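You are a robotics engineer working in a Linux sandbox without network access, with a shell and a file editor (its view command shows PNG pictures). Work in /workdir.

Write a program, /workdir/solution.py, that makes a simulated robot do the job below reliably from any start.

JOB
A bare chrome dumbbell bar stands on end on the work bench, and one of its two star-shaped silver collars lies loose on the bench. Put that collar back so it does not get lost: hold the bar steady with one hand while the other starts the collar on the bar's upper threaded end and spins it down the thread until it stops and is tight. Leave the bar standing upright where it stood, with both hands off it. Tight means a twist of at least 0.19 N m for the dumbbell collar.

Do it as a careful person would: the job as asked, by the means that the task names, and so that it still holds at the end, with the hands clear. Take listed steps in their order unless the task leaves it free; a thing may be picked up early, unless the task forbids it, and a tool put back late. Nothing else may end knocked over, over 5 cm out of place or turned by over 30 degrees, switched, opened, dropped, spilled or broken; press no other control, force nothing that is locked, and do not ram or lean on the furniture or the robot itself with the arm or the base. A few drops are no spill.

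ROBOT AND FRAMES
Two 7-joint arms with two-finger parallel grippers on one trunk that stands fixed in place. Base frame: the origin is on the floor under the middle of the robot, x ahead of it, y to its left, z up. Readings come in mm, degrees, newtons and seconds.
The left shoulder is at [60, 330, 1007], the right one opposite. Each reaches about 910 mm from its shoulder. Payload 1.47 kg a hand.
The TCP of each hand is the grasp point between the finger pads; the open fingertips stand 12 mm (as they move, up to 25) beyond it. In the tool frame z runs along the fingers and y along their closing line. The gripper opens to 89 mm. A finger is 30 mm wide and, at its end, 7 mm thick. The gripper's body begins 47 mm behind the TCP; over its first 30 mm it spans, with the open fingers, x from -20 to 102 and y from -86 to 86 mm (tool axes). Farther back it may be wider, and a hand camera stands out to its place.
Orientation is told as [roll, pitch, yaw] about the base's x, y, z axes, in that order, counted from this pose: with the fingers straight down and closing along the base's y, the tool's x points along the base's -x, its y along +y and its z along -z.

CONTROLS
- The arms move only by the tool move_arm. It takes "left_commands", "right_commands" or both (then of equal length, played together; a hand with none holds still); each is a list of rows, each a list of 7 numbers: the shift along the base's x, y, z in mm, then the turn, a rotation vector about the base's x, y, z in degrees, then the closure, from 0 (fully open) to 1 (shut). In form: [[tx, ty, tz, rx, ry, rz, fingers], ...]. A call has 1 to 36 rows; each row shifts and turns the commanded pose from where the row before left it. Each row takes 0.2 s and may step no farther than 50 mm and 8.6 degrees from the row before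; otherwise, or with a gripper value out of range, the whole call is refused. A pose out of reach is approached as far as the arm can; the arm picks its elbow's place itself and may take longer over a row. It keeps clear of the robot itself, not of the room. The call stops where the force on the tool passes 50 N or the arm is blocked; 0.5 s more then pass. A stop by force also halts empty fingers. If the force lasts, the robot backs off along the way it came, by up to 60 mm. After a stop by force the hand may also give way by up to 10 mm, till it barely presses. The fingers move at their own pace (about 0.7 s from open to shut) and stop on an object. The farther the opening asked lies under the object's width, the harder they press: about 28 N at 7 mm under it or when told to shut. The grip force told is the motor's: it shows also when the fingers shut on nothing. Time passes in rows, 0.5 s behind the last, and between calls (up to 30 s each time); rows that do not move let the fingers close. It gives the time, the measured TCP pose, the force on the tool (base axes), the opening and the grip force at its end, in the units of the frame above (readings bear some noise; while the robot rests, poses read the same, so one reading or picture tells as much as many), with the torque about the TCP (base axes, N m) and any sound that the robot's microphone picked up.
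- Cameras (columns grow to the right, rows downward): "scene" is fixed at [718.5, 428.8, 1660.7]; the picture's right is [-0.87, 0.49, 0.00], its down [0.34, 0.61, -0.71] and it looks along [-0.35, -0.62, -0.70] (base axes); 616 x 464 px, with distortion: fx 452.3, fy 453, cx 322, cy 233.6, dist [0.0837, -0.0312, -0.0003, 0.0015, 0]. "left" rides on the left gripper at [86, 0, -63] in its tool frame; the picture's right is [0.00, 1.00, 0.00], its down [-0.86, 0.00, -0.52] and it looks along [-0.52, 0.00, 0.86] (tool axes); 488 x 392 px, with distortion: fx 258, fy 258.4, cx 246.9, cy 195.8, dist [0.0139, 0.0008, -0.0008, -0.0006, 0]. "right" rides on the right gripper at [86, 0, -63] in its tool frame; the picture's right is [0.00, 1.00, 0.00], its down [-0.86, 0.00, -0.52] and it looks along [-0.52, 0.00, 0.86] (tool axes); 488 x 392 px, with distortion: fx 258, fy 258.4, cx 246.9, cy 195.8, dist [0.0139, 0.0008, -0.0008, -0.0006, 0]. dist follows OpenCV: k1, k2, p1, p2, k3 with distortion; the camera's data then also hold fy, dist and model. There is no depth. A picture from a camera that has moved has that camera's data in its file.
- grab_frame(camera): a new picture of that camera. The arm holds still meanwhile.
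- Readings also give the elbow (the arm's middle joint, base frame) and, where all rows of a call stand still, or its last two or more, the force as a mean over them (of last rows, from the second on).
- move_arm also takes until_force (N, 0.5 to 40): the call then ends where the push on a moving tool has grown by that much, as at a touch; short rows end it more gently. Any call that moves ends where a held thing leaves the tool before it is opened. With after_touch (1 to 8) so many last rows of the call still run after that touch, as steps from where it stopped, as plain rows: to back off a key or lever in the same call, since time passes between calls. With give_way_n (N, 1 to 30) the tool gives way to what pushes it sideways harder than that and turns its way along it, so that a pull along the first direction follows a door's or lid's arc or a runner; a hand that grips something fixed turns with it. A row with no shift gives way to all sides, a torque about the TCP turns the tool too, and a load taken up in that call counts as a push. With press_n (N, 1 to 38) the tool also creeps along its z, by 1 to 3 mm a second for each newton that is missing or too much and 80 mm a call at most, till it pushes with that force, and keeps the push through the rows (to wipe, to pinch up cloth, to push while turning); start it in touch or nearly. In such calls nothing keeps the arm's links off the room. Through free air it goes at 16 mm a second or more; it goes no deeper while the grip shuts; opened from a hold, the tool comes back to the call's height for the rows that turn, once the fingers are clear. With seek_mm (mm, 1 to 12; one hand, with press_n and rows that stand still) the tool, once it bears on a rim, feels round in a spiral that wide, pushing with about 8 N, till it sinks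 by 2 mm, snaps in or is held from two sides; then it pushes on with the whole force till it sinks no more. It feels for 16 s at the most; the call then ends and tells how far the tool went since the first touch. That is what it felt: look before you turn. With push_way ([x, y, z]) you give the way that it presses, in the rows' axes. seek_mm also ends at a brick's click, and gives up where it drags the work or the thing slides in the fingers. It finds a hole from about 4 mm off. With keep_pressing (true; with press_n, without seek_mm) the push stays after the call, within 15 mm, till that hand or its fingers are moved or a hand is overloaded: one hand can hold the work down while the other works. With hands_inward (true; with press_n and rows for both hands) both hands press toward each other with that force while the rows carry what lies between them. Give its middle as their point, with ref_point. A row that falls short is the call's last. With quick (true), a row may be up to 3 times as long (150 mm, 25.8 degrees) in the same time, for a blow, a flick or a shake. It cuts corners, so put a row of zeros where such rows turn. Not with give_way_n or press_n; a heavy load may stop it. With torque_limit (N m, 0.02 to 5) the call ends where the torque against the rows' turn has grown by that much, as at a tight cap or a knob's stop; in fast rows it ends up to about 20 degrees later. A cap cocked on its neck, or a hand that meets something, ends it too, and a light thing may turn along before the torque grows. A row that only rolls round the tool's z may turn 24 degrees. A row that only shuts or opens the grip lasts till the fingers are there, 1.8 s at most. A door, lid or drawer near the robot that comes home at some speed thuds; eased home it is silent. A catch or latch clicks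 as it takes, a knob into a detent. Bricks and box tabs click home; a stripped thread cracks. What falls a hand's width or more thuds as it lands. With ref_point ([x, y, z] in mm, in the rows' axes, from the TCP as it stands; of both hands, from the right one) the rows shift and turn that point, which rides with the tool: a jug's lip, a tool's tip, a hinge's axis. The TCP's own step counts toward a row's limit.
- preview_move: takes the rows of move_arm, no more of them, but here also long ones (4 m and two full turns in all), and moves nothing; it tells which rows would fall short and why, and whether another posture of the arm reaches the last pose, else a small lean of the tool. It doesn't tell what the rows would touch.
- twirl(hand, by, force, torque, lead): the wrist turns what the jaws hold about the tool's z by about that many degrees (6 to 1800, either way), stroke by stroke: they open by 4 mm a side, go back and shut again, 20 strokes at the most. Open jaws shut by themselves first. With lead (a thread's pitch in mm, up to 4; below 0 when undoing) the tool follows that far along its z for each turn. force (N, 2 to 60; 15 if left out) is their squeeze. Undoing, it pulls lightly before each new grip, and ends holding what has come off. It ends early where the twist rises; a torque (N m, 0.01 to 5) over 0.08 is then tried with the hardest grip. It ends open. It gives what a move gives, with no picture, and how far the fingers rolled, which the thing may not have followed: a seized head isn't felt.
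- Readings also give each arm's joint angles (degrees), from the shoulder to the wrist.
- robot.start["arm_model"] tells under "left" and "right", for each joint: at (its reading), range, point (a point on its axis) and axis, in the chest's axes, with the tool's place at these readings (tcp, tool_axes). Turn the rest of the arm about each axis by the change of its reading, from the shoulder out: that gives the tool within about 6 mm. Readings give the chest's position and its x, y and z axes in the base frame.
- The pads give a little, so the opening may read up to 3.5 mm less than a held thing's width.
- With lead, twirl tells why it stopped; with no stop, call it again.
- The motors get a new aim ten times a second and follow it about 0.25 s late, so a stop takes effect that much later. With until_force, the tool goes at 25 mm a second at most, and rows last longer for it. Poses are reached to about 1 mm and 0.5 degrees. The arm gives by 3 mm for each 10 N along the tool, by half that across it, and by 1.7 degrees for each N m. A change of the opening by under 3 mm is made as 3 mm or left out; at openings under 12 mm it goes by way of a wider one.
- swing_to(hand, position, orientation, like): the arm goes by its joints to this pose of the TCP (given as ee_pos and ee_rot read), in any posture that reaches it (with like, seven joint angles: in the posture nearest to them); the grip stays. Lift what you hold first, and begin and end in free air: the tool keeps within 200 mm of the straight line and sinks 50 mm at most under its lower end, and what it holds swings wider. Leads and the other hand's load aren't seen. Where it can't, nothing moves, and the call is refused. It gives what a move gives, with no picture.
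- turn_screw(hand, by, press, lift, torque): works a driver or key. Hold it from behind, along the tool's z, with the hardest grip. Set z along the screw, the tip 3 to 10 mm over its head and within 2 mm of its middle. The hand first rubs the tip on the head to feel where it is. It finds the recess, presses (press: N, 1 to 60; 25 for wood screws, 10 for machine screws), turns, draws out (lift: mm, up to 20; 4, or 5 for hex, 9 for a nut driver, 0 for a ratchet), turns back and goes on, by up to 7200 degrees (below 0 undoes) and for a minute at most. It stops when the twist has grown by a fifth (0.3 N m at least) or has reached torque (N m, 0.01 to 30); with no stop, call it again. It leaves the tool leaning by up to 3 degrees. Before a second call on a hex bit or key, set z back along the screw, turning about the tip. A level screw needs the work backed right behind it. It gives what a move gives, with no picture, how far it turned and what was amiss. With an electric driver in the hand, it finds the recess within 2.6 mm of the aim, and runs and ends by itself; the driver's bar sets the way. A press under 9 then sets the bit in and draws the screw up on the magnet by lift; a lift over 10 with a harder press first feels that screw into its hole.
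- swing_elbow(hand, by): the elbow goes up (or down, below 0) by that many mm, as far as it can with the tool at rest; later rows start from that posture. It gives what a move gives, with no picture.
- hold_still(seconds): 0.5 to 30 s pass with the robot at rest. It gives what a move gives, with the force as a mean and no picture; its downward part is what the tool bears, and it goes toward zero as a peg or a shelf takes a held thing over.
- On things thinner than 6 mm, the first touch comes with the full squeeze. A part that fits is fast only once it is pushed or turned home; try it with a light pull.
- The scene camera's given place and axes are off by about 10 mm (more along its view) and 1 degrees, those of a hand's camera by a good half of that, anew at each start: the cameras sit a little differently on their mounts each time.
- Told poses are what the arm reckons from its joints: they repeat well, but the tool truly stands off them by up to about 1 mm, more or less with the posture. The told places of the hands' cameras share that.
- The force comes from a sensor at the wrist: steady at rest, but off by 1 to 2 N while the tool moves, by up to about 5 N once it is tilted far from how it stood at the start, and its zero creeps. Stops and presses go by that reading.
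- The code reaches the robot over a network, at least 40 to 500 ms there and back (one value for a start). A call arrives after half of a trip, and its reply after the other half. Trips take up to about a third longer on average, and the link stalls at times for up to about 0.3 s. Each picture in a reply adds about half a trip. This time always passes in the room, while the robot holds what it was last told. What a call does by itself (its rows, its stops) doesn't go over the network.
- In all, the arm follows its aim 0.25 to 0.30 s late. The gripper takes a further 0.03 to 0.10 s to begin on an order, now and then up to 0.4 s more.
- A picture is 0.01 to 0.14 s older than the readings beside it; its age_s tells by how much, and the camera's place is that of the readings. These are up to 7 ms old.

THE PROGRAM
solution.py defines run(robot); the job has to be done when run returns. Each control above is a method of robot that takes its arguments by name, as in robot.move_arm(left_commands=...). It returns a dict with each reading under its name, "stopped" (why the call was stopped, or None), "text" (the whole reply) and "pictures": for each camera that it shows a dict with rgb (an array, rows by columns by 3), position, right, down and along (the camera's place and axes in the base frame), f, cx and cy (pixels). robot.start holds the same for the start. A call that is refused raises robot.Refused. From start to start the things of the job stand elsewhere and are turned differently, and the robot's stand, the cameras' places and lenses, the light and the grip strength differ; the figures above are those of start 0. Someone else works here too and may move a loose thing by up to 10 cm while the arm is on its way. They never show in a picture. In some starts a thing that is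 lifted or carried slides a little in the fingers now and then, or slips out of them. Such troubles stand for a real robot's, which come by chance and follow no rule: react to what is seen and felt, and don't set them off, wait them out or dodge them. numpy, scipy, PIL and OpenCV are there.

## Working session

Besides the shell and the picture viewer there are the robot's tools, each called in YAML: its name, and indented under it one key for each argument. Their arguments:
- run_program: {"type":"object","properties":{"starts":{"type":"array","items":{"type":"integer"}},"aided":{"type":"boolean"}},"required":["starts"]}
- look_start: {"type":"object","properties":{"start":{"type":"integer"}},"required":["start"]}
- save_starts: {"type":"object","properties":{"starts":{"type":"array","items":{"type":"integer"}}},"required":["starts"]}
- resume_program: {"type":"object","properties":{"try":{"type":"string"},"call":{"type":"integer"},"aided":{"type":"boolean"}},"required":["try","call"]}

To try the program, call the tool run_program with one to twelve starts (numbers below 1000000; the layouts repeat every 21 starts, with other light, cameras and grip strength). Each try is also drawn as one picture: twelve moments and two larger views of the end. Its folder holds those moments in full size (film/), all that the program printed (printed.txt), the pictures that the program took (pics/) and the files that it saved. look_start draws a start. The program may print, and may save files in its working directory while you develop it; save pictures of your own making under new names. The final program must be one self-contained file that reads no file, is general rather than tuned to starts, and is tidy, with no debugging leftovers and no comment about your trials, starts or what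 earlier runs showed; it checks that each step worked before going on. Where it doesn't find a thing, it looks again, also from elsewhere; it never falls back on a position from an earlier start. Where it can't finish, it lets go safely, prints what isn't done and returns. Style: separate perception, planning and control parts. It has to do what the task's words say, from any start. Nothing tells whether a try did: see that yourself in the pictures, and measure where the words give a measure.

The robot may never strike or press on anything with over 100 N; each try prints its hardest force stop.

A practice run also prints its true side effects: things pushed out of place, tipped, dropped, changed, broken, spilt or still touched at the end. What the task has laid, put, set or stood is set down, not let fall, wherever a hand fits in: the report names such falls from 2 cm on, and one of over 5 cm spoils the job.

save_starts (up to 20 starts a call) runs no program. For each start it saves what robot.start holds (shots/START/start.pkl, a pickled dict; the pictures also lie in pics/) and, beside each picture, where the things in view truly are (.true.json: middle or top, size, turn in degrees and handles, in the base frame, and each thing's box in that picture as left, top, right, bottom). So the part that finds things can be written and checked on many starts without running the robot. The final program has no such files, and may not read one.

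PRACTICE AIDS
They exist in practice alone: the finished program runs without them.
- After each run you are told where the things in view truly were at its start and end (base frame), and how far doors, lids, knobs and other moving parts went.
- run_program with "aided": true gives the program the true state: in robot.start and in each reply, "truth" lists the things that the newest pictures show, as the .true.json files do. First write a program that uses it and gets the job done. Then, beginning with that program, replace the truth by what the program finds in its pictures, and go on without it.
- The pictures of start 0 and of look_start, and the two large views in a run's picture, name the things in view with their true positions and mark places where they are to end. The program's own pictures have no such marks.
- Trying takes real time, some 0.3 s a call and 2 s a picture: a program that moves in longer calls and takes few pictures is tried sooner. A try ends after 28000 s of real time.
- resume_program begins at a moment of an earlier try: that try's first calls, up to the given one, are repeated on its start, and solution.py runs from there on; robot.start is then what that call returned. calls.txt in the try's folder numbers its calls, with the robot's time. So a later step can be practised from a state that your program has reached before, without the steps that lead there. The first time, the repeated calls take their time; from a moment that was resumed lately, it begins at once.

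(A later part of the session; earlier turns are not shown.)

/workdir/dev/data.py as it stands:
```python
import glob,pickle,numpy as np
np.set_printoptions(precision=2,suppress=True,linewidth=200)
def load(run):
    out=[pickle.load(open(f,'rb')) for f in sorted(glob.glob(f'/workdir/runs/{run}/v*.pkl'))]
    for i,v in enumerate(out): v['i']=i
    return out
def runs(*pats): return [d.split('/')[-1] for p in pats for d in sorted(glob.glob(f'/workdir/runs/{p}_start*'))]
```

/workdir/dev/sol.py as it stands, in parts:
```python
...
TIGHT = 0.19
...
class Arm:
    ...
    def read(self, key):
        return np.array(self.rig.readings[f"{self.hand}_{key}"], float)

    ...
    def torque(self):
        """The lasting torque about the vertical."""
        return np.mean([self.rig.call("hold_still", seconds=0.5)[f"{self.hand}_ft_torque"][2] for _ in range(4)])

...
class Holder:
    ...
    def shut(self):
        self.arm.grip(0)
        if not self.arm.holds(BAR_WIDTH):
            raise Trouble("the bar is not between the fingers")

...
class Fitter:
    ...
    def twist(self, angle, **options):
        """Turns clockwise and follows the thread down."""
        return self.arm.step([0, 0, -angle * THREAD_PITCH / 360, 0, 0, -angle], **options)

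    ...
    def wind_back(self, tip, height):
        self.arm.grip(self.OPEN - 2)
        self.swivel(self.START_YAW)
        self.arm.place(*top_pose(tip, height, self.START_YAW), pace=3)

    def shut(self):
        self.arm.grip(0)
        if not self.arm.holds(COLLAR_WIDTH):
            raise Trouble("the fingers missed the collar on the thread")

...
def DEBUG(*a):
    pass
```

```bash
cd /workdir/dev; sed -n 780,1105p sol.py; cat stub.py rec.py sm.py tq.py lg.sh
```

```text
        """Looks at the collar from close by. Gives its place (None if it is gone) and whether its hub is up."""
        self.cruise(cruise_spot(collar), yaw)
        self.arm.go(*top_pose(collar, 150, yaw, reach_lean(collar)))
        view, area = self.arm.look(calibrate=True), around(collar, 70)
        seen = find_star([view], area, bar)
        if seen is None:
            seen = find_stray([view], area, bar, bench)
        hub = None if seen is None else find_hub(view, seen)
        return (seen, False) if hub is None else (hub, True)

    def pinch(self, collar, yaw, lean=0.0, height=GRIP_HEIGHT):
        """Comes down round the collar and shuts the fingers. Tells whether they hold something."""
        height += FINGER_WIDTH / 2 * np.sin(np.radians(abs(lean)))
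        self.arm.go(*top_pose(collar, min(self.arm.height, 90), yaw, lean))
        if not self.arm.go(above(collar, height), pace=5, until_force=6):
            return False
        self.arm.place(*top_pose(collar, height, yaw, lean))
        self.arm.grip(0)
        self.taken_from = self.arm.pose
        return self.arm.holds()

    def loosen(self):
        self.taken_from = None
        self.arm.grip(min(self.arm.gap + 14 if self.arm.holds() else MAX_GAP, MAX_GAP))

    def let_go(self):
        self.loosen()
        self.arm.step(np.r_[-45 * self.arm.pose[1][:, 2], 0, 0, 0])

    def set_down(self, xy):
        """Lowers what the fingers still hold until it touches the bench, and opens."""
        self.arm.force()
        if self.arm.holds():
            position, axes = self.taken_from
            self.arm.go(np.r_[xy, position[2] + 16], axes)
            self.arm.lift(-20, pace=1, until_force=3)
        self.let_go()

    def move_collar(self, collar, goal, bar, bench):
        """Carries the collar low over the bench to the goal. Gives the spot to look for it next."""
        lean = reach_lean(collar)
        yaws = [0.0] if lean > 10 else [40.0, -50.0]
        seen, _ = self.close_in(collar, bar, bench, yaws[0])
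        for yaw in [] if seen is None else yaws:
            if self.pinch(seen, yaw, lean):
                if self.arm.lift(16, pace=8) and self.arm.holds():
                    self.arm.go(above(goal, self.arm.height), pace=25)
                self.set_down(self.arm.xy)
                return self.arm.xy
            self.let_go()
        return collar

    def tip_over(self, yaw, lean):
        """Leans the hand with the held collar and lowers that onto the bench."""
        if self.arm.go(above(self.arm.xy, 52), pace=8) and self.arm.go(*top_pose(self.arm.xy, 52, yaw, lean)):
            self.arm.go(above(self.arm.xy, 23), pace=1.5, until_force=3)

    def turn_over(self, collar):
        """Turns a collar that lies upside down up onto its rim, and one on its rim down onto a face."""
        stands = self.pinch(collar, 0, height=50)
        self.arm.grip(MAX_GAP)
        if not stands and self.pinch(collar, 0, self.BACK_LEAN):
            self.tip_over(0, self.BACK_LEAN + 84)
            self.loosen()
            position, axes = self.arm.pose
            collar = (position + (self.GRIP_HEIGHT - COLLAR_HEIGHT / 2) * axes[:, 2])[:2]
        if self.pinch(collar, 0, self.BACK_LEAN, height=36):
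            by_rim = self.arm.holds(COLLAR_WIDTH)
            self.tip_over(*((0, self.BACK_LEAN + 60) if by_rim else (90, 32)))
        self.let_go()
        self.arm.go(*top_pose(self.arm.xy, 90, self.yaw))

    def measure_tip(self, bar):
        """The middle of the bar's tip. Errors of the camera cancel between views from opposite sides."""
        seen = []
        self.arm.grip(MAX_GAP)
        for yaw in (self.START_YAW, self.START_YAW - 90, self.START_YAW - 180, self.START_YAW - 270):
            position, axes = top_pose(bar, BAR_LENGTH + 42, yaw)
            if not seen:
                self.cruise(cruise_spot(bar), yaw)
            self.swivel(yaw)
            self.arm.go(position - 20 * axes[:, 0], axes)
            seen.append(find_tip(self.arm.look(), bar))
        self.swivel(0)
        pairs = [(a + b) / 2 for a, b in zip(seen[:2], seen[2:]) if a is not None and b is not None]
        DEBUG("tip", pairs)
        if not pairs:
            raise Trouble("the bar's tip is not to be seen")
        return np.mean(pairs, axis=0)

    def pick_up(self, collar):
        """Pinches the collar twice, crosswise, which centres it between the fingers."""
        for yaw in (self.START_YAW - 90, self.START_YAW):
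            held = self.pinch(collar, yaw) and self.arm.holds(COLLAR_WIDTH)
            collar = self.arm.xy
            if not held or yaw != self.START_YAW:
                self.let_go()
            if not held:
                return False
        return True

    def carry(self, *way):
        """Carries the collar past spots at given heights, as far as it stays in the fingers."""
        for spot, height in way:
            if not self.arm.go(*top_pose(spot, height, self.START_YAW)) or not self.arm.holds(COLLAR_WIDTH):
                return

    def put_back(self):
        """Returns the collar, if it is still in the fingers, to where it was taken from."""
        spot = self.taken_from[0][:2]
        self.arm.force()
        if self.arm.holds() and self.arm.height > BAR_LENGTH:
            self.arm.go(above(self.arm.xy, CRUISE_HEIGHT - 10))
            self.arm.go(*top_pose(cruise_spot(spot), CRUISE_HEIGHT - 10, self.START_YAW))
        self.set_down(spot)

    def twist(self, angle, **options):
        """Turns clockwise and follows the thread down."""
        return self.arm.step([0, 0, -angle * THREAD_PITCH / 360, 0, 0, -angle], **options)

    def touch_tip(self, tip, depth):
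        """Lowers the hand over the tip, by at most `depth` under a seated collar's place. Tells of a touch."""
        return not self.arm.go(above(tip, BAR_LENGTH + self.GRIP_HEIGHT - depth), pace=1, until_force=4)

    def regrip(self, tip):
        """Feels for a collar that slipped from the fingers right over the tip and may sit on it."""
        self.arm.grip(MAX_GAP)
        self.touch_tip(tip, 0)
        self.arm.grip(0)
        return self.arm.holds(COLLAR_WIDTH)

    def start_thread(self, tip):
        """Sets the held collar on the tip and turns it until a light pull shows that it has caught."""
        hover = BAR_LENGTH + self.GRIP_HEIGHT + 18
        self.carry((self.arm.xy, 230), (cruise_spot(tip, 9), hover), (tip, hover))
        if norm(self.arm.xy - tip) > 30:
            return False
        for offset in self.PECKS:
            self.arm.place(*top_pose(tip + offset, hover, self.START_YAW))
            free = self.arm.force()
            if self.arm.holds(COLLAR_WIDTH) and not self.touch_tip(tip + offset, 8):
                return False
            DEBUG("touch", self.arm.pose[0])
            if not self.arm.holds(COLLAR_WIDTH) and not self.regrip(tip):
                return False
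            hover = self.arm.height + 6
            self.twist(96)
            self.arm.lift(3, pace=1)
            pull = (free - self.arm.force())[2]
            DEBUG("pull", pull)
            if pull > 3:
                self.arm.lift(-3, pace=1)
                self.taken_from = None
                return True
            self.arm.lift(4)
        return False

    def wind_back(self, tip, height):
        self.arm.grip(self.OPEN - 2)
        self.swivel(self.START_YAW)
        self.arm.place(*top_pose(tip, height, self.START_YAW), pace=3)

    def shut(self):
        self.arm.grip(0)
        if not self.arm.holds(COLLAR_WIDTH):
            raise Trouble("the fingers missed the collar on the thread")

    def spin_down(self):
        """Spins the started collar down to its stop, stroke by stroke, and tightens it.

        The tip rises between the fingers and keeps the palm from following all the way, so the
        last strokes are short ones, with the fingertips.
        """
        tip, turned = self.arm.xy, self.START_YAW - self.yaw
        lowest = BAR_LENGTH - PALM + 2
        while turned * THREAD_PITCH / 360 < BAR_LENGTH - FLANGES[1][1]:
            height = BAR_LENGTH + self.GRIP_HEIGHT - 1 - turned * THREAD_PITCH / 360
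            angle = np.clip((height + 9 - lowest) * 360 / THREAD_PITCH, 100, self.STROKE)
            self.wind_back(tip, max(height, lowest + angle * THREAD_PITCH / 360))
            self.shut()
            free = self.twist(angle, torque_limit=0.17)
            turned += self.START_YAW - self.yaw
            DEBUG("stroke", round(turned), round(angle), free, self.arm.height)
            if not free:
                height = BAR_LENGTH + self.GRIP_HEIGHT - 1 - turned * THREAD_PITCH / 360
                torque = self.tighten(tip, max(height, lowest))
                if torque > TIGHT:
                    return turned * THREAD_PITCH / 360, torque
                turned += self.START_YAW - self.yaw
        raise Trouble("the collar does not come to a stop")

    def tighten(self, tip, height):
        """Turns on in small steps until the torque lasts. Gives the greatest lasting torque."""
        self.wind_back(tip, height)
        slack = self.arm.torque()
        self.shut()
        most = 0.0
        for _ in range(9):
            self.twist(4)
            torque = self.arm.torque() - slack
            most = max(most, torque)
            DEBUG("torque", round(torque, 2))
            bar_slips = torque < most - 0.03
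            if most > (1.25 if bar_slips else 1.5) * TIGHT:
                break
        return most

    def withdraw(self):
        """Lets go, with a loose collar set down first, and moves up and out of the way."""
        if self.taken_from is not None:
            self.put_back()
        self.arm.grip(self.OPEN)
        self.cruise(SHOULDERS["left"] + (WORK_RADIUS - 10) * heading(15.0))


# ------------------------------------------------------------------------------------- the job

class Job:
    ATTEMPTS = 30

    def __init__(self, robot):
        rig = Rig(robot)
        self.holder, self.fitter = Holder(rig), Fitter(rig)
        self.bench = self.collar = self.home = None

    def take_bar(self):
        """Surveys the bench and takes hold of the bar."""
        for shift in SURVEY_SHIFTS:
            views = self.fitter.arm.survey(shift) + self.holder.arm.survey(shift)
            bar = find_bar(views, BENCH_AREA)
            self.collar = None if bar is None else find_star(views, BENCH_AREA, bar)
            if self.collar is not None:
                self.bench = Bench(views, bar, self.collar)
                self.holder.face(bar)
                if self.holder.take(bar):
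                    self.home = self.holder.bar
                    return
        raise Trouble("the bar and the loose collar were not both found")

    def move_bar(self, goal):
        """Slides the bar to the goal. Where the hold on it goes wrong, takes it anew and goes on."""
        for _ in range(3):
            try:
                return self.holder.slide(choose_route(self.bench, self.holder.bar, goal, self.collar))
            except Trouble as trouble:
                print(f"Taking the bar anew: {trouble}.")
            bar = self.holder.bar
            self.holder.release()
            if not self.holder.take(bar):
                break
        raise Trouble("the bar could not be slid to its spot")

    def start_collar(self):
        """Brings bar and collar into the left hand's reach and starts the collar on the thread.

        Each round begins with a fresh look for the collar, which may have been moved or dropped.
        """
        holder, fitter, tip = self.holder, self.fitter, None
        fitter.arm.unfold(top_pose(cruise_spot(self.collar, 3), CRUISE_HEIGHT, 90), like=(0, 25, 0, 50, 0, 105, 90))
        for _ in range(self.ATTEMPTS):
            self.collar = fitter.seek(self.collar, holder.bar, self.bench)
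            work, ready = choose_spots(self.bench, holder.bar, self.collar)
            DEBUG("spots", self.collar, holder.bar, work, ready, self.bench.room(work), self.bench.room(ready))
            if norm(ready - self.collar) > 1:
                if min(elbow_room(holder.bar, self.collar), elbow_room(holder.bar, ready)) < 0:
                    self.move_bar(choose_parking(self.bench, holder.bar, self.collar, ready))
                    tip = None
                self.collar = fitter.move_collar(self.collar, ready, holder.bar, self.bench)
                continue
            if norm(work - holder.bar) > 1:
                self.move_bar(work)
                tip = None
            if tip is None:
                tip = fitter.measure_tip(holder.bar)
                holder.note_creep(tip)
            seen, hub_up = fitter.close_in(self.collar, holder.bar, self.bench, fitter.START_YAW - 90)
            if seen is None:
                continue
            if not hub_up:
                fitter.turn_over(seen)
            elif fitter.pick_up(seen):
                if fitter.start_thread(tip):
                    self.collar = None
                    return
                if fitter.arm.holds(COLLAR_WIDTH):
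                    tip = None
                fitter.put_back()
        raise Trouble("the collar could not be started on the thread")

    def fit_collar(self):
        self.take_bar()
        self.start_collar()
        depth, torque = self.fitter.spin_down()
        print(f"The collar went {depth:.0f} mm down the thread and holds against {torque:.2f} N m.")

    def return_bar(self):
        if self.holder.at_bar and norm(self.holder.bar - self.home) > 3:
            self.move_bar(self.home)

    def leave_bar(self):
        """Lets go of the bar and checks that it stands where it stood."""
        self.holder.release()
        bar = find_bar([self.holder.arm.look()], around(self.home, 130))
        if bar is None or norm(bar - self.home) > 20:
            raise Trouble("the bar is not seen standing where it stood")
        print(f"The bar stands {norm(bar - self.home):.0f} mm from where it stood.")


def attempt(step, aim, robot):
    try:
        step()
    except (Trouble, robot.Refused) as trouble:
        print(f"Not done: {aim} ({trouble}).")


def run(robot):
    job = Job(robot)
    attempt(job.fit_collar, "screwing the collar on tight", robot)
    if job.home is not None:
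        attempt(job.fitter.withdraw, "clearing the left hand", robot)
        attempt(job.return_bar, "bringing the bar back", robot)
        attempt(job.leave_bar, "leaving the bar upright in its place", robot)


def DEBUG(*a):
    pass
import sys
sys.path.insert(0,'/workdir/dev')
import importlib, sol
from rec import Rec
def run(robot):
    rb=Rec(robot)
    sol.DEBUG=lambda *a: print('#',*a,file=rb.log,flush=True)
    sol.run(rb)
import pickle, numpy as np
np.set_printoptions(precision=1,suppress=True,linewidth=200)
class Rec:
    """proxy that logs calls and saves pictures"""
    def __init__(s,robot,verbose=False):
        s._r=robot; s.start=robot.start; s.Refused=robot.Refused; s.last=robot.start; s.n=0; s.k=0; s.verbose=verbose
        s.tag=''; s.log=open('log.txt','w'); s.truth={}; s._t(robot.start)
        pickle.dump({k:v for k,v in robot.start.items()},open('start.pkl','wb'))
    def _t(s,r):
        for t in r.get('truth',[]):
            if t['name']=='lower dumbbell': s.truth['bar']=t
            elif t['name']=='dumbbell collar' and abs(t['centre'][2]-830)>3: s.truth['collar']=t
    def note(s,*a):
        print(*a); print('#',*a,file=s.log,flush=True)
    def __getattr__(s,name):
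        f=getattr(s._r,name)
        def g(**k):
            try: r=f(**k)
            except s.Refused as e:
                print(s.n,name,'REFUSED',e,file=s.log,flush=True); raise
            s.n+=1; s._t(r)
            if name=='grab_frame':
                cam=k['camera']
                pickle.dump({'pic':r['pictures'][cam],'cam':cam,'tag':s.tag,'truth':dict(s.truth),'state':{a:b for a,b in s.last.items() if a not in('pictures','arm_model')}},open(f'v{s.k:02d}.pkl','wb'))
                print(s.n,f'grab {cam} v{s.k:02d} {s.tag}',file=s.log,flush=True); s.k+=1
            elif 'left_ee_pos' in r:
                s.last=r
                hs=[h for h in('left','right') if h+'_commands' in k or k.get('hand')==h] or ['left','right']
                o={a:b for a,b in k.items() if not a.endswith('commands') and a not in('position','orientation','like','hand')}
                for h in hs:
                    print(s.n,name[:5],len(k.get(h+'_commands',[])),o or '',f"t={r['t']} {h[0]} p={r[h+'_ee_pos']} F={r.get(h+'_mean force',r[h+'_ft_force'])} T={r[h+'_ft_torque']} gap={r[h+'_finger_gap']} g={r[h+'_grasp_force']} q={[round(v) for v in r[h+'_joint angles']]}",file=s.log)
                if r.get('stopped'): print('    STOPPED',r['stopped'][:90],file=s.log)
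                ex=[l[:160] for l in r['text'].split('\n') if l and not l.startswith(('left_','right_','t:','chest','left joints','right joints','stopped in'))]
                if ex: print('    ',ex,file=s.log)
                tr=[(a,b['centre'],b['yaw'],b['tilt']) for a,b in s.truth.items()]
                if tr!=s.__dict__.get('tr'): print('     truth',tr,file=s.log)
                s.tr=tr; s.log.flush()
            return r
        return g
import sys,re,glob,numpy as np
from data import runs
for run in runs(*sys.argv[1:]):
    t=open(f'/workdir/runs/{run}/log.txt').read(); L=t.split('\n')
    ev=[]; bars=[]; last=None
    for i,l in enumerate(L):
        if 'STOPPED' in l and 'held thing' in l:
            z=float(re.search(r'p=\[.*?, .*?, (.*?)\]',L[i-1])[1])-760; p=re.search(r'p=\[(.*?), (.*?),',L[i-1])
            nx=[re.search(r"collar', \[(.*?), (.*?), (.*?)\], .*?, (\d+)",x) for x in L[i:i+40] if "'collar'" in x][:3]
            m=nx[-1] if nx else None
            ev.append(f"slip@{z:.0f}"+(f">{np.hypot(float(m[1])-float(p[1]),float(m[2])-float(p[2])):.0f}mm/{m[4]}" if m else ''))
        elif 'STOPPED' in l and not('as was asked' in l or 'amount asked' in l): ev.append('STOP:'+l[20:80])
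        elif 'REFUSED' in l: ev.append(l[:80])
        elif l.startswith('# pull'): ev.append('pull%.0f'%float(l.split()[-1]))
        elif l.startswith('# tip'): ev.append('tip')
        elif l.startswith('# torque'): ev.append(l.split()[-1][1:])
        m=re.search(r"\('bar', \[(.*?), (.*?), (.*?)\], .*?, (\d+)",l)
        if m: bars.append([float(x) for x in m.groups()])
    bars=np.array(bars if bars else [[0,0,0,0]]); felt=np.array([[float(x) for x in re.search(r'\[(.*)\]',l)[1].split()] for l in L if l.startswith('# felt')] or [[0,0,0]])
    q=np.array([[float(x) for x in m.split(',')] for m in re.findall(r' l p=.*q=\[(.*?)\]',t)])
    print(run,f"rounds {t.count('# spots')} slides {sum('until_force' in l and '2.5' in l[:40] for l in L)} tilt {bars[:,3].max():.0f} zmax {bars[:,2].max():.0f} load {felt[:,2].min():.1f}-{felt[:,2].max():.1f} drag {np.hypot(*felt.T[:2]).max():.1f} J3 {q[:,2].min():.0f}..{q[:,2].max():.0f} |",' '.join(ev))
import sys,re,numpy as np
for run in sys.argv[1:]:
    L=open(f'/workdir/runs/{run}/log.txt').read().split('\n')
    i=[k for k,l in enumerate(L) if 'torque grew' in l][-1]
    j=[k for k,l in enumerate(L) if l.startswith('# torque')][-1]
    out=[];a={'l':[],'r':[]};tr=''
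    print(run,re.findall(r'T=\[.*?\]',L[i-1]))
    for l in L[i:j+1]:
        m=re.search(r'hold_.* ([lr]) p=.*T=\[(.*?)\].*g=(.*?) ',l)
        if m: a[m[1]].append(float(m[2].split(',')[2])); g=m[3]
        elif 'truth' in l: tr=re.findall(r"\], (-?[\d.]+), \d+\)",l)
        elif a['l']:
            out.append(f"{np.mean(a['l']):.3f}/{np.mean(a['r']):.3f} {'/'.join(t[:-2] for t in tr)}"); a={'l':[],'r':[]}
    print('  g',g,' | '.join(out))
#!/bin/bash
# notes, stops and truth of a run
grep -E "^#|STOPPED|REFUSED|heard|reach" /workdir/runs/$1/log.txt | grep -v "by as much as was asked" | cut -c1-150
```

```bash
cd /workdir/dev; ls ../runs | tail -20; python tq.py $(ls ../runs | grep -E "^(018|019|029)")
```

```text
019_start3
019_start6
019_start9
020_start2
021_start19
022_start19
023_start19
024_start19
025_start19
026_start19
027_start19
028_start19
029_start1
029_start10
029_start11
029_start12
029_start2
029_start4
029_start7
029_start8
018_start5 ['T=[0.06, 0.03, -0.18]']
  g 28.0 0.010/-0.148 -119/-4 | 0.325/-0.450 -120/-7
019_start0 ['T=[-0.11, 0.22, -0.2]']
  g 28.1 0.010/0.057 -176/-4 | 0.195/-0.107 -176/-7 | 0.225/-0.130 -176/-11 | 0.215/-0.130 -176/-15 | 0.228/-0.138 -177/-19 | 0.367/-0.268 -177/-22
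019_start19 ['T=[-0.07, -0.13, -0.22]']
  g 24.4 0.000/-0.055 153/1 | 0.193/-0.245 153/-3 | 0.230/-0.277 153/-7 | 0.278/-0.318 153/-11 | 0.253/-0.333 152/-14 | 0.362/-0.435 150/-18Traceback (most recent call last):
  File "/workdir/dev/tq.py", line 4, in <module>
    i=[k for k,l in enumerate(L) if 'torque grew' in l][-1]
      ~~~~~~~~~~~~~~~~~~~~~~~~~~~~~~~~~~~~~~~~~~~~~~~~~^^^^
IndexError: list index out of range
```

```bash
cd /workdir/dev; python tq.py 019_start3 019_start6 019_start9 $(ls ../runs | grep -E "^(029)")
```

```text
019_start3 ['T=[-0.14, 0.01, -0.17]']
  g 24.0 0.020/-0.107 89/-1 | 0.255/-0.383 88/-4 | 0.270/-0.392 88/-8 | 0.272/-0.392 88/-12 | 0.225/-0.323 84/-16 | 0.225/-0.315 80/-20 | 0.182/-0.268 76/-24 | 0.207/-0.263 72/-28 | 0.043/-0.087 68/-32 | 0.157/-0.268 64/-36
019_start6 ['T=[-0.02, 0.02, -0.25]']
  g 18.7 0.003/0.062 -116/-3 | 0.242/-0.180 -117/-6 | 0.260/-0.195 -117/-10 | 0.283/-0.210 -118/-14 | 0.280/-0.205 -118/-18 | 0.273/-0.185 -121/-21 | 0.188/-0.100 -125/-25 | 0.140/-0.035 -129/-29 | 0.205/-0.085 -133/-33 | 0.178/-0.068 -137/-37
019_start9 ['T=[-0.01, -0.01, -0.22]']
  g 27.6 -0.020/-0.350 33/-1 | 0.165/-0.555 33/-5 | 0.223/-0.622 33/-9 | 0.268/-0.635 33/-13
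029_start1 ['T=[-0.11, 0.0, -0.25]']
  g 27.5 -0.030/-0.010 41/-5 | 0.130/-0.173 40/-9 | 0.040/-0.050 37/-13 | 0.198/-0.225 35/-16 | 0.190/-0.182 34/-18 | 0.170/-0.230 34/-22 | 0.233/-0.250 34/-25 | 0.292/-0.312 33/-28
029_start10 ['T=[-0.02, 0.03, -0.24]']
  g 27.5 0.000/0.520 -116/-53 | 0.232/0.267 -116/-56 | 0.268/0.240 -116/-60 | 0.205/0.385 -117/-62
029_start11 ['T=[0.01, 0.02, -0.25]']
  g 27.5 0.000/0.020 136/-10 | 0.247/-0.245 136/-12 | 0.108/-0.078 135/-13
029_start12 ['T=[0.0, -0.01, -0.24]']
  g 27.7 0.015/-0.138 180/-14 | 0.217/-0.335 179/-17 | 0.225/-0.325 179/-21 | 0.275/-0.385 179/-25 | 0.348/-0.465 179/-28
029_start2 ['T=[-0.26, -0.19, -0.24]']
  g 25.7 -0.003/-0.102 -176/-63 | 0.145/-0.188 -177/-67 | 0.217/-0.310 -177/-71 | 0.285/-0.412 -177/-75
029_start4 ['T=[-0.06, 0.03, -0.25]']
  g 28.6 0.005/-0.358 84/-3 | 0.198/-0.550 83/-7 | 0.253/-0.637 83/-11 | 0.240/-0.600 83/-14 | 0.363/-0.718 81/-18
029_start7 ['T=[-0.08, -0.05, -0.23]']
  g 28.2 0.000/-0.010 -88/1 | 0.133/-0.128 -88/-3 | 0.217/-0.225 -89/-6 | 0.220/-0.235 -89/-11 | 0.178/-0.150 -90/-14 | 0.230/-0.190 -92/-18 | 0.210/-0.215 -96/-22 | 0.122/-0.143 -100/-27 | 0.258/-0.245 -104/-31 | 0.305/-0.288 -108/-35
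029_start8 ['T=[-0.04, 0.07, -0.27]']
  g 27.5 -0.003/0.165 -177/-6 | 0.217/-0.075 -178/-10 | 0.273/-0.133 -178/-14 | 0.258/-0.090 -178/-18 | 0.525/-0.307 179/-21
```

```bash
cd /workdir/dev; python - <<'E'
s=open('sol.py').read()
old=s[s.index('        """Turns on in small steps until the torque lasts.'):s.index('        return most\n')]
new='''        """Turns on in small steps, to well past tight or till the bar rolls in the other hand.

        Gives the greatest torque that lasted.
        """
        self.wind_back(tip, height)
        slack = self.arm.torque()
        self.shut()
        most = 0.0
        for enough in [1.6 * TIGHT] * 4 + [1.25 * TIGHT] * 5:
            self.twist(4)
            most = max(most, self.arm.torque() - slack)
            DEBUG("torque", round(most, 2))
            if most > enough:
                break
'''
s=s.replace(old,new)
open('sol.py','w').write(s)
E
python -c "import sol"; cat ../solution.py; python sm.py 029
```

```text
import sys
sys.path.insert(0,'/workdir/dev')
import importlib, sol
from rec import Rec
def run(robot):
    rb=Rec(robot)
    sol.DEBUG=lambda *a: print('#',*a,file=rb.log,flush=True)
    sol.run(rb)
029_start1 rounds 2 slides 2 tilt 1 zmax 940 load 9.8-12.8 drag 2.2 J3 -25..25 | tip pull11 .16 .07 .23 .22 .2 .26 .32
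029_start10 rounds 2 slides 2 tilt 1 zmax 940 load 10.6-12.0 drag 2.5 J3 -26..39 | tip pull13 .23 .27 .2
029_start11 rounds 1 slides 2 tilt 2 zmax 940 load 10.1-14.0 drag 1.8 J3 -28..33 | tip pull10 .25 .11
029_start12 rounds 4 slides 3 tilt 2 zmax 940 load 10.9-12.3 drag 1.5 J3 -42..26 | tip slip@327>28mm/0 slip@43>20mm/0 tip pull10 .2 .21 .26 .33
029_start2 rounds 10 slides 5 tilt 1 zmax 940 load 10.5-12.8 drag 1.5 J3 -40..37 | slip@43>33mm/0 slip@42>25mm/0 slip@42>35mm/0 tip slip@210>14mm/0 slip@230>4mm/0 tip slip@52>36mm/180 tip pull10 .15 .22 .29
029_start4 rounds 2 slides 2 tilt 1 zmax 940 load 11.0-12.4 drag 1.5 J3 -29..37 | tip pull10 .19 .25 .24 .36
029_start7 rounds 1 slides 2 tilt 1 zmax 940 load 11.5-15.1 drag 2.2 J3 -21..43 | tip pull11 .13 .22 .22 .18 .23 .21 .12 .26 .31
029_start8 rounds 2 slides 2 tilt 4 zmax 940 load 10.4-13.2 drag 1.8 J3 -25..26 | tip pull10 .22 .28 .26 .53
```

run_program:
  starts: [7,10,11,13,14,15,16,17,18,20]
  aided: true

```text
start 7: the program ran to its end; ended at 548 s after 292 calls; force stops 0; side effects: none; picture: runs/030_start7/film.png
truly, at the start (base frame, mm): lower dumbbell middle [885.0, -76.0, 940.0], turned -142.0 degrees
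truly, at the end (base frame, mm): lower dumbbell middle [882.0, -75.0, 940.0], turned -149.0 degrees; dumbbell collar middle [882.0, -75.0, 1050.0], turned -75.0 degrees; dumbbell collar middle [882.0, -75.0, 830.0], turned -149.0 degrees; duster middle [844.0, -235.0, 761.0], its own corners [[733.0, -355.0, 761.0], [949.0, -349.0, 763.0], [946.0, -131.0, 764.0], [731.0, -135.0, 762.0]], 100% lying open; desk fan vanes middle [1093.0, -120.0, 1025.0], turned to -0.0 degrees (shut 0.0, open 180.0); rubber stamp middle [950.0, 50.0, 799.0], turned -90.0 degrees; desk fan speed dial middle [1065.0, -120.0, 807.0], turned to 0.0 degrees (shut 0.0, open 120.0); desk fan middle [1135.0, -120.0, 959.0], turned -90.0 degrees; backup disc case lid middle [780.0, 210.0, 770.0], turned to -0.0 degrees (shut 0.0, open 170.0); backup disc middle [778.0, 210.0, 765.0], turned -90.0 degrees; backup disc case middle [786.0, 210.0, 764.0], turned -90.0 degrees; ink pad middle [965.0, 180.0, 768.0], turned -90.0 degrees
truly, parts that move: desk fan vanes turns from 0 (shut) to 180 (open) degrees: -0 at the start, -0 to -0 on the way, -0 at the end; desk fan speed dial turns from 0 (shut) to 120 (open) degrees: 0 at the start, 0 to 0 on the way, 0 at the end; backup disc case lid turns from 0 (shut) to 170 (open) degrees: -0 at the start, -0 to -0 on the way, -0 at the end; spray bottle trigger turns from 0 (shut) to 20 (open) degrees: -0 at the start, -0 to -0 on the way, -0 at the end; kitchen scale tare button slides from 0 (shut) to 2 (open) mm: -0 at the start, -0 to -0 on the way, -0 at the end; mix disc case lid turns from 0 (shut) to 170 (open) degrees: -0 at the start, -0 to -0 on the way, -0 at the end
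The collar went 78 mm down the thread and holds against 0.29 N m.
The bar stands 4 mm from where it stood.

start 10: the program ran to its end; ended at 549 s after 299 calls; force stops 0; side effects: none; picture: runs/030_start10/film.png
truly, at the start (base frame, mm): lower dumbbell middle [691.0, -298.0, 940.0], turned -146.0 degrees
truly, at the end (base frame, mm): lower dumbbell middle [691.0, -296.0, 940.0], turned -148.0 degrees; dumbbell collar middle [691.0, -296.0, 1050.0], turned -48.0 degrees; dumbbell collar middle [691.0, -296.0, 830.0], turned -148.0 degrees; rechargeable cell middle [929.0, -511.0, 767.0], turned -55.0 degrees; mug middle [900.0, -640.0, 807.0], turned -90.0 degrees; duster middle [944.0, -285.0, 761.0], its own corners [[833.0, -405.0, 761.0], [1049.0, -399.0, 763.0], [1046.0, -181.0, 764.0], [831.0, -185.0, 762.0]], 100% lying open
truly, parts that move: backup disc case lid turns from 0 (shut) to 170 (open) degrees: -0 at the start, -0 to -0 on the way, -0 at the end; mix disc case lid turns from 0 (shut) to 170 (open) degrees: -0 at the start, -0 to -0 on the way, -0 at the end; kitchen scale tare button slides from 0 (shut) to 2 (open) mm: -0 at the start, -0 to -0 on the way, -0 at the end
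The collar went 78 mm down the thread and holds against 0.39 N m.
The bar stands 1 mm from where it stood.

start 11: the program ran to its end; ended at 552 s after 285 calls; force stops 0; side effects: none; picture: runs/030_start11/film.png
truly, at the start (base frame, mm): lower dumbbell middle [824.0, -136.0, 940.0], turned 98.0 degrees
truly, at the end (base frame, mm): lower dumbbell middle [821.0, -137.0, 940.0], turned 85.0 degrees; dumbbell collar middle [821.0, -137.0, 1050.0], turned -133.0 degrees; dumbbell collar middle [821.0, -137.0, 830.0], turned 85.0 degrees; duster middle [844.0, -285.0, 761.0], its own corners [[733.0, -405.0, 761.0], [949.0, -399.0, 763.0], [946.0, -181.0, 764.0], [731.0, -185.0, 762.0]], 100% lying open; rechargeable cell middle [829.0, -511.0, 767.0], turned -55.0 degrees; rechargeable cell middle [900.0, -483.0, 767.0], turned 12.0 degrees; rubber stamp middle [950.0, 0.0, 799.0], turned -90.0 degrees; desk fan vanes middle [1093.0, -170.0, 1025.0], turned to -0.0 degrees (shut 0.0, open 180.0); desk fan speed dial middle [1065.0, -170.0, 807.0], turned to 0.0 degrees (shut 0.0, open 120.0); coiled white lead connector middle [895.0, -565.0, 764.0], turned 180.0 degrees; left charger contact spring middle [1005.0, -492.0, 783.0], slid to -0.0 (shut 0.0, open 4.0); mug middle [800.0, -640.0, 807.0], turned -90.0 degrees; desk fan middle [1135.0, -170.0, 959.0], turned -90.0 degrees
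truly, parts that move: desk fan vanes turns from 0 (shut) to 180 (open) degrees: -0 at the start, -0 to -0 on the way, -0 at the end; desk fan speed dial turns from 0 (shut) to 120 (open) degrees: 0 at the start, 0 to 0 on the way, 0 at the end; backup disc case lid turns from 0 (shut) to 170 (open) degrees: -0 at the start, -0 to -0 on the way, -0 at the end; left charger contact spring slides from 0 (shut) to 4 (open) mm: -0 at the start, -0 to -0 on the way, -0 at the end; spray bottle trigger turns from 0 (shut) to 20 (open) degrees: -0 at the start, -0 to -0 on the way, -0 at the end; mix disc case lid turns from 0 (shut) to 170 (open) degrees: -0 at the start, -0 to -0 on the way, -0 at the end; kitchen scale tare button slides from 0 (shut) to 2 (open) mm: -0 at the start, -0 to -0 on the way, -0 at the end
The collar went 79 mm down the thread and holds against 0.44 N m.
The bar stands 4 mm from where it stood.

start 13: the program ran to its end; ended at 1205 s after 624 calls; force stops 0; side effects: none; picture: runs/030_start13/film.png
truly, at the start (base frame, mm): lower dumbbell middle [628.0, -250.0, 940.0], turned -86.0 degrees
truly, at the end (base frame, mm): lower dumbbell middle [627.0, -242.0, 940.0], turned -104.0 degrees; dumbbell collar middle [627.0, -242.0, 1050.0], turned 80.0 degrees; dumbbell collar middle [627.0, -242.0, 830.0], turned -104.0 degrees; duster middle [944.0, -335.0, 761.0], its own corners [[833.0, -455.0, 761.0], [1049.0, -449.0, 763.0], [1046.0, -231.0, 764.0], [831.0, -235.0, 762.0]], 100% lying open
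truly, parts that move: backup disc case lid turns from 0 (shut) to 170 (open) degrees: -0 at the start, -0 to -0 on the way, -0 at the end; mix disc case lid turns from 0 (shut) to 170 (open) degrees: -0 at the start, -0 to -0 on the way, -0 at the end; kitchen scale tare button slides from 0 (shut) to 2 (open) mm: -0 at the start, -0 to -0 on the way, -0 at the end
The collar went 78 mm down the thread and holds against 0.35 N m.
The bar stands 7 mm from where it stood.

start 14: the program ran to its end; ended at 539 s after 293 calls; force stops 0; side effects: none; picture: runs/030_start14/film.png
truly, at the start (base frame, mm): lower dumbbell middle [666.0, -194.0, 940.0], turned -51.0 degrees
truly, at the end (base frame, mm): lower dumbbell middle [665.0, -193.0, 940.0], turned -46.0 degrees; dumbbell collar middle [665.0, -193.0, 1050.0], turned -31.0 degrees; dumbbell collar middle [665.0, -193.0, 830.0], turned -46.0 degrees; duster middle [894.0, -285.0, 761.0], its own corners [[783.0, -405.0, 761.0], [999.0, -399.0, 763.0], [996.0, -181.0, 764.0], [781.0, -185.0, 762.0]], 100% lying open; rechargeable cell middle [879.0, -511.0, 767.0], turned -55.0 degrees; mug middle [850.0, -640.0, 807.0], turned -90.0 degrees; rechargeable cell middle [950.0, -483.0, 767.0], turned 12.0 degrees
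truly, parts that move: backup disc case lid turns from 0 (shut) to 170 (open) degrees: -0 at the start, -0 to -0 on the way, -0 at the end; mix disc case lid turns from 0 (shut) to 170 (open) degrees: -0 at the start, -0 to -0 on the way, -0 at the end; kitchen scale tare button slides from 0 (shut) to 2 (open) mm: -0 at the start, -0 to -0 on the way, -0 at the end
The collar went 78 mm down the thread and holds against 0.31 N m.
The bar stands 2 mm from where it stood.

start 15: the program ran to its end; ended at 534 s after 293 calls; force stops 0; side effects: none; picture: runs/030_start15/film.png
truly, at the start (base frame, mm): lower dumbbell middle [616.0, -28.0, 940.0], turned 72.0 degrees
truly, at the end (base frame, mm): lower dumbbell middle [614.0, -29.0, 940.0], turned 58.0 degrees; dumbbell collar middle [614.0, -29.0, 1050.0], turned -47.0 degrees; dumbbell collar middle [614.0, -29.0, 830.0], turned 58.0 degrees; duster middle [844.0, -285.0, 761.0], its own corners [[733.0, -405.0, 761.0], [949.0, -399.0, 763.0], [946.0, -181.0, 764.0], [731.0, -185.0, 762.0]], 100% lying open; backup disc case lid middle [780.0, 160.0, 770.0], turned to -0.0 degrees (shut 0.0, open 170.0)
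truly, parts that move: backup disc case lid turns from 0 (shut) to 170 (open) degrees: -0 at the start, -0 to -0 on the way, -0 at the end; mix disc case lid turns from 0 (shut) to 170 (open) degrees: -0 at the start, -0 to -0 on the way, -0 at the end; kitchen scale tare button slides from 0 (shut) to 2 (open) mm: -0 at the start, -0 to -0 on the way, -0 at the end
The collar went 78 mm down the thread and holds against 0.24 N m.
The bar stands 2 mm from where it stood.

start 16: the program ran to its end; ended at 555 s after 282 calls; force stops 0; side effects: none; picture: runs/030_start16/film.png
truly, at the start (base frame, mm): lower dumbbell middle [710.0, -98.0, 940.0], turned 130.0 degrees
truly, at the end (base frame, mm): lower dumbbell middle [707.0, -96.0, 940.0], turned 134.0 degrees; dumbbell collar middle [707.0, -96.0, 1050.0], turned -26.0 degrees; dumbbell collar middle [707.0, -96.0, 830.0], turned 134.0 degrees; duster middle [944.0, -235.0, 761.0], its own corners [[833.0, -355.0, 761.0], [1049.0, -349.0, 763.0], [1046.0, -131.0, 764.0], [831.0, -135.0, 762.0]], 100% lying open
truly, parts that move: backup disc case lid turns from 0 (shut) to 170 (open) degrees: -0 at the start, -0 to -0 on the way, -0 at the end; mix disc case lid turns from 0 (shut) to 170 (open) degrees: -0 at the start, -0 to -0 on the way, -0 at the end; kitchen scale tare button slides from 0 (shut) to 2 (open) mm: -0 at the start, -0 to -0 on the way, -0 at the end
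The collar went 78 mm down the thread and holds against 0.31 N m.
The bar stands 3 mm from where it stood.

start 17: the program ran to its end; ended at 579 s after 289 calls; force stops 0; side effects: none; picture: runs/030_start17/film.png
truly, at the start (base frame, mm): lower dumbbell middle [591.0, -111.0, 940.0], turned -33.0 degrees
truly, at the end (base frame, mm): lower dumbbell middle [590.0, -107.0, 940.0], turned -33.0 degrees; dumbbell collar middle [590.0, -107.0, 1050.0], turned -22.0 degrees; dumbbell collar middle [590.0, -107.0, 830.0], turned -33.0 degrees; duster middle [844.0, -335.0, 761.0], its own corners [[733.0, -455.0, 761.0], [949.0, -449.0, 763.0], [946.0, -231.0, 764.0], [731.0, -235.0, 762.0]], 100% lying open
truly, parts that move: backup disc case lid turns from 0 (shut) to 170 (open) degrees: -0 at the start, -0 to -0 on the way, -0 at the end; mix disc case lid turns from 0 (shut) to 170 (open) degrees: -0 at the start, -0 to -0 on the way, -0 at the end; kitchen scale tare button slides from 0 (shut) to 2 (open) mm: -0 at the start, -0 to -0 on the way, -0 at the end
The collar went 78 mm down the thread and holds against 0.45 N m.
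The bar stands 3 mm from where it stood.

start 18: the program ran to its end; ended at 636 s after 334 calls; force stops 0; side effects: none; picture: runs/030_start18/film.png
truly, at the start (base frame, mm): lower dumbbell middle [784.0, -79.0, 940.0], turned 9.0 degrees
truly, at the end (base frame, mm): lower dumbbell middle [779.0, -78.0, 940.0], turned 5.0 degrees; dumbbell collar middle [779.0, -78.0, 1050.0], turned -57.0 degrees; dumbbell collar middle [779.0, -78.0, 830.0], turned 5.0 degrees; duster middle [894.0, -285.0, 761.0], its own corners [[783.0, -405.0, 761.0], [999.0, -399.0, 763.0], [996.0, -181.0, 764.0], [781.0, -185.0, 762.0]], 100% lying open; rubber stamp middle [1000.0, 0.0, 799.0], turned -90.0 degrees; rechargeable cell middle [879.0, -511.0, 767.0], turned -55.0 degrees; backup disc case lid middle [830.0, 160.0, 770.0], turned to -0.0 degrees (shut 0.0, open 170.0); rechargeable cell middle [950.0, -483.0, 767.0], turned 12.0 degrees; backup disc case middle [836.0, 160.0, 764.0], turned -90.0 degrees
truly, parts that move: backup disc case lid turns from 0 (shut) to 170 (open) degrees: -0 at the start, -0 to -0 on the way, -0 at the end; desk fan vanes turns from 0 (shut) to 180 (open) degrees: -0 at the start, -0 to -0 on the way, -0 at the end; desk fan speed dial turns from 0 (shut) to 120 (open) degrees: 0 at the start, 0 to 0 on the way, 0 at the end; mix disc case lid turns from 0 (shut) to 170 (open) degrees: -0 at the start, -0 to -0 on the way, -0 at the end; kitchen scale tare button slides from 0 (shut) to 2 (open) mm: -0 at the start, -0 to -0 on the way, -0 at the end
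The collar went 78 mm down the thread and holds against 0.35 N m.
The bar stands 5 mm from where it stood.

start 20: the program ran to its end; ended at 600 s after 330 calls; force stops 0; side effects: none; picture: runs/030_start20/film.png
truly, at the start (base frame, mm): lower dumbbell middle [570.0, -36.0, 940.0], turned 116.0 degrees
truly, at the end (base frame, mm): lower dumbbell middle [569.0, -37.0, 940.0], turned 116.0 degrees; dumbbell collar middle [569.0, -37.0, 1050.0], turned -14.0 degrees; dumbbell collar middle [569.0, -37.0, 830.0], turned 116.0 degrees; duster middle [894.0, -285.0, 761.0], its own corners [[783.0, -405.0, 761.0], [999.0, -399.0, 763.0], [996.0, -181.0, 764.0], [781.0, -185.0, 762.0]], 100% lying open
truly, parts that move: backup disc case lid turns from 0 (shut) to 170 (open) degrees: -0 at the start, -0 to -0 on the way, -0 at the end; mix disc case lid turns from 0 (shut) to 170 (open) degrees: -0 at the start, -0 to -0 on the way, -0 at the end; kitchen scale tare button slides from 0 (shut) to 2 (open) mm: -0 at the start, -0 to -0 on the way, -0 at the end
The collar went 78 mm down the thread and holds against 0.38 N m.
The bar stands 1 mm from where it stood.
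```

```bash
cd /workdir/dev; python sm.py 030; python tq.py $(ls ../runs | grep -E "^(030)")
```

```text
030_start10 rounds 2 slides 2 tilt 1 zmax 940 load 10.9-12.8 drag 2.0 J3 -35..36 | tip pull11 .17 .26 .26 .26 .39
030_start11 rounds 1 slides 2 tilt 1 zmax 940 load 9.9-13.7 drag 2.2 J3 -30..33 | tip pull13 .19 .19 .22 .22 .22 .44
030_start13 rounds 13 slides 3 tilt 2 zmax 940 load 8.7-13.9 drag 2.3 J3 -53..44 | slip@43>41mm/0 slip@42>23mm/0 tip slip@171>1mm/0 slip@134>1mm/0 slip@151>2mm/0 tip slip@230>31mm/90 slip@136>1mm/0 slip@230>1mm/0 slip@230>3mm/0 pull11 .18 .22 .22 .22 .23 .23 .23 .23 .35
030_start14 rounds 2 slides 2 tilt 2 zmax 940 load 10.7-12.4 drag 1.5 J3 -24..26 | tip pull11 .14 .19 .29 .31
030_start15 rounds 1 slides 2 tilt 1 zmax 940 load 9.2-14.8 drag 1.9 J3 -38..30 | tip pull10 .15 .24 .24 .24 .24
030_start16 rounds 2 slides 3 tilt 1 zmax 940 load 10.2-13.4 drag 1.3 J3 -30..22 | tip pull11 .24 .26 .31
030_start17 rounds 2 slides 2 tilt 1 zmax 940 load 9.6-12.5 drag 1.6 J3 -25..44 | tip pull11 .18 .24 .24 .24 .45
030_start18 rounds 4 slides 2 tilt 1 zmax 940 load 10.5-11.9 drag 1.9 J3 -26..27 | slip@43>27mm/0 tip slip@179>87mm/0 pull10 .18 .22 .25 .27 .35
030_start20 rounds 4 slides 4 tilt 1 zmax 940 load 8.2-13.8 drag 1.8 J3 -31..31 | tip slip@134>16mm/0 slip@157>13mm/0 pull10 .25 .3 .3 .38
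030_start7 rounds 1 slides 2 tilt 1 zmax 940 load 8.8-14.3 drag 1.8 J3 -32..43 | tip pull11 .29 .29 .29 .29 .29
030_start10 ['T=[-0.01, 0.01, -0.19]']
  g 27.8 -0.010/0.480 -116/-1 | 0.163/0.330 -116/-4 | 0.250/0.170 -116/-8 | 0.255/0.203 -116/-12 | 0.222/0.270 -117/-16 | 0.378/0.142 -120/-20
030_start11 ['T=[-0.02, 0.05, -0.24]']
  g 27.6 0.000/-0.035 136/-70 | 0.190/-0.193 135/-73 | 0.153/-0.142 135/-74 | 0.220/-0.233 134/-78 | 0.098/0.007 134/-82 | 0.203/-0.165 134/-85 | 0.440/-0.407 131/-88
030_start13 ['T=[0.1, -0.01, -0.21]']
  g 25.3 0.020/0.120 -67/132 | 0.195/-0.085 -68/128 | 0.240/-0.133 -68/124 | 0.243/-0.095 -69/120 | 0.230/-0.122 -69/116 | 0.247/-0.100 -72/112 | 0.113/0.052 -76/108 | 0.143/-0.015 -80/104 | 0.173/-0.055 -84/100 | 0.373/-0.247 -87/97
030_start14 ['T=[-0.03, 0.1, -0.21]']
  g 27.5 0.007/-0.150 -27/2 | 0.152/-0.275 -28/-2 | 0.202/-0.360 -28/-6 | 0.295/-0.470 -28/-10 | 0.320/-0.430 -28/-14
030_start15 ['T=[-0.05, 0.06, -0.2]']
  g 27.0 -0.010/-0.085 78/-11 | 0.138/-0.173 78/-15 | 0.225/-0.242 77/-19 | 0.128/-0.110 76/-22 | 0.230/-0.297 76/-26 | 0.190/-0.235 76/-30
030_start16 ['T=[0.05, -0.04, -0.26]']
  g 28.2 0.003/-0.045 147/-2 | 0.247/-0.285 147/-5 | 0.258/-0.290 147/-9 | 0.310/-0.352 147/-13
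030_start17 ['T=[-0.12, 0.05, -0.22]']
  g 27.9 0.013/0.233 -22/4 | 0.188/0.103 -22/0 | 0.255/-0.005 -22/-4 | 0.255/0.005 -23/-7 | 0.173/0.143 -23/-12 | 0.467/-0.180 -26/-15
030_start18 ['T=[-0.04, 0.01, -0.22]']
  g 23.9 0.003/0.007 33/-14 | 0.177/-0.155 32/-18 | 0.217/-0.227 32/-21 | 0.253/-0.253 32/-25 | 0.270/-0.258 32/-29 | 0.350/-0.305 29/-32
030_start20 ['T=[-0.12, 0.05, -0.18]']
  g 28.1 0.023/0.198 116/-4 | 0.268/-0.010 116/-8 | 0.318/-0.118 116/-11 | 0.267/-0.025 115/-14 | 0.400/-0.135 113/-17
030_start7 ['T=[0.0, -0.07, -0.27]']
  g 27.4 -0.003/0.095 -89/-3 | 0.283/-0.273 -89/-7 | 0.225/-0.168 -90/-11 | 0.190/-0.130 -90/-15 | 0.265/-0.225 -92/-18 | 0.135/-0.055 -97/-22
```

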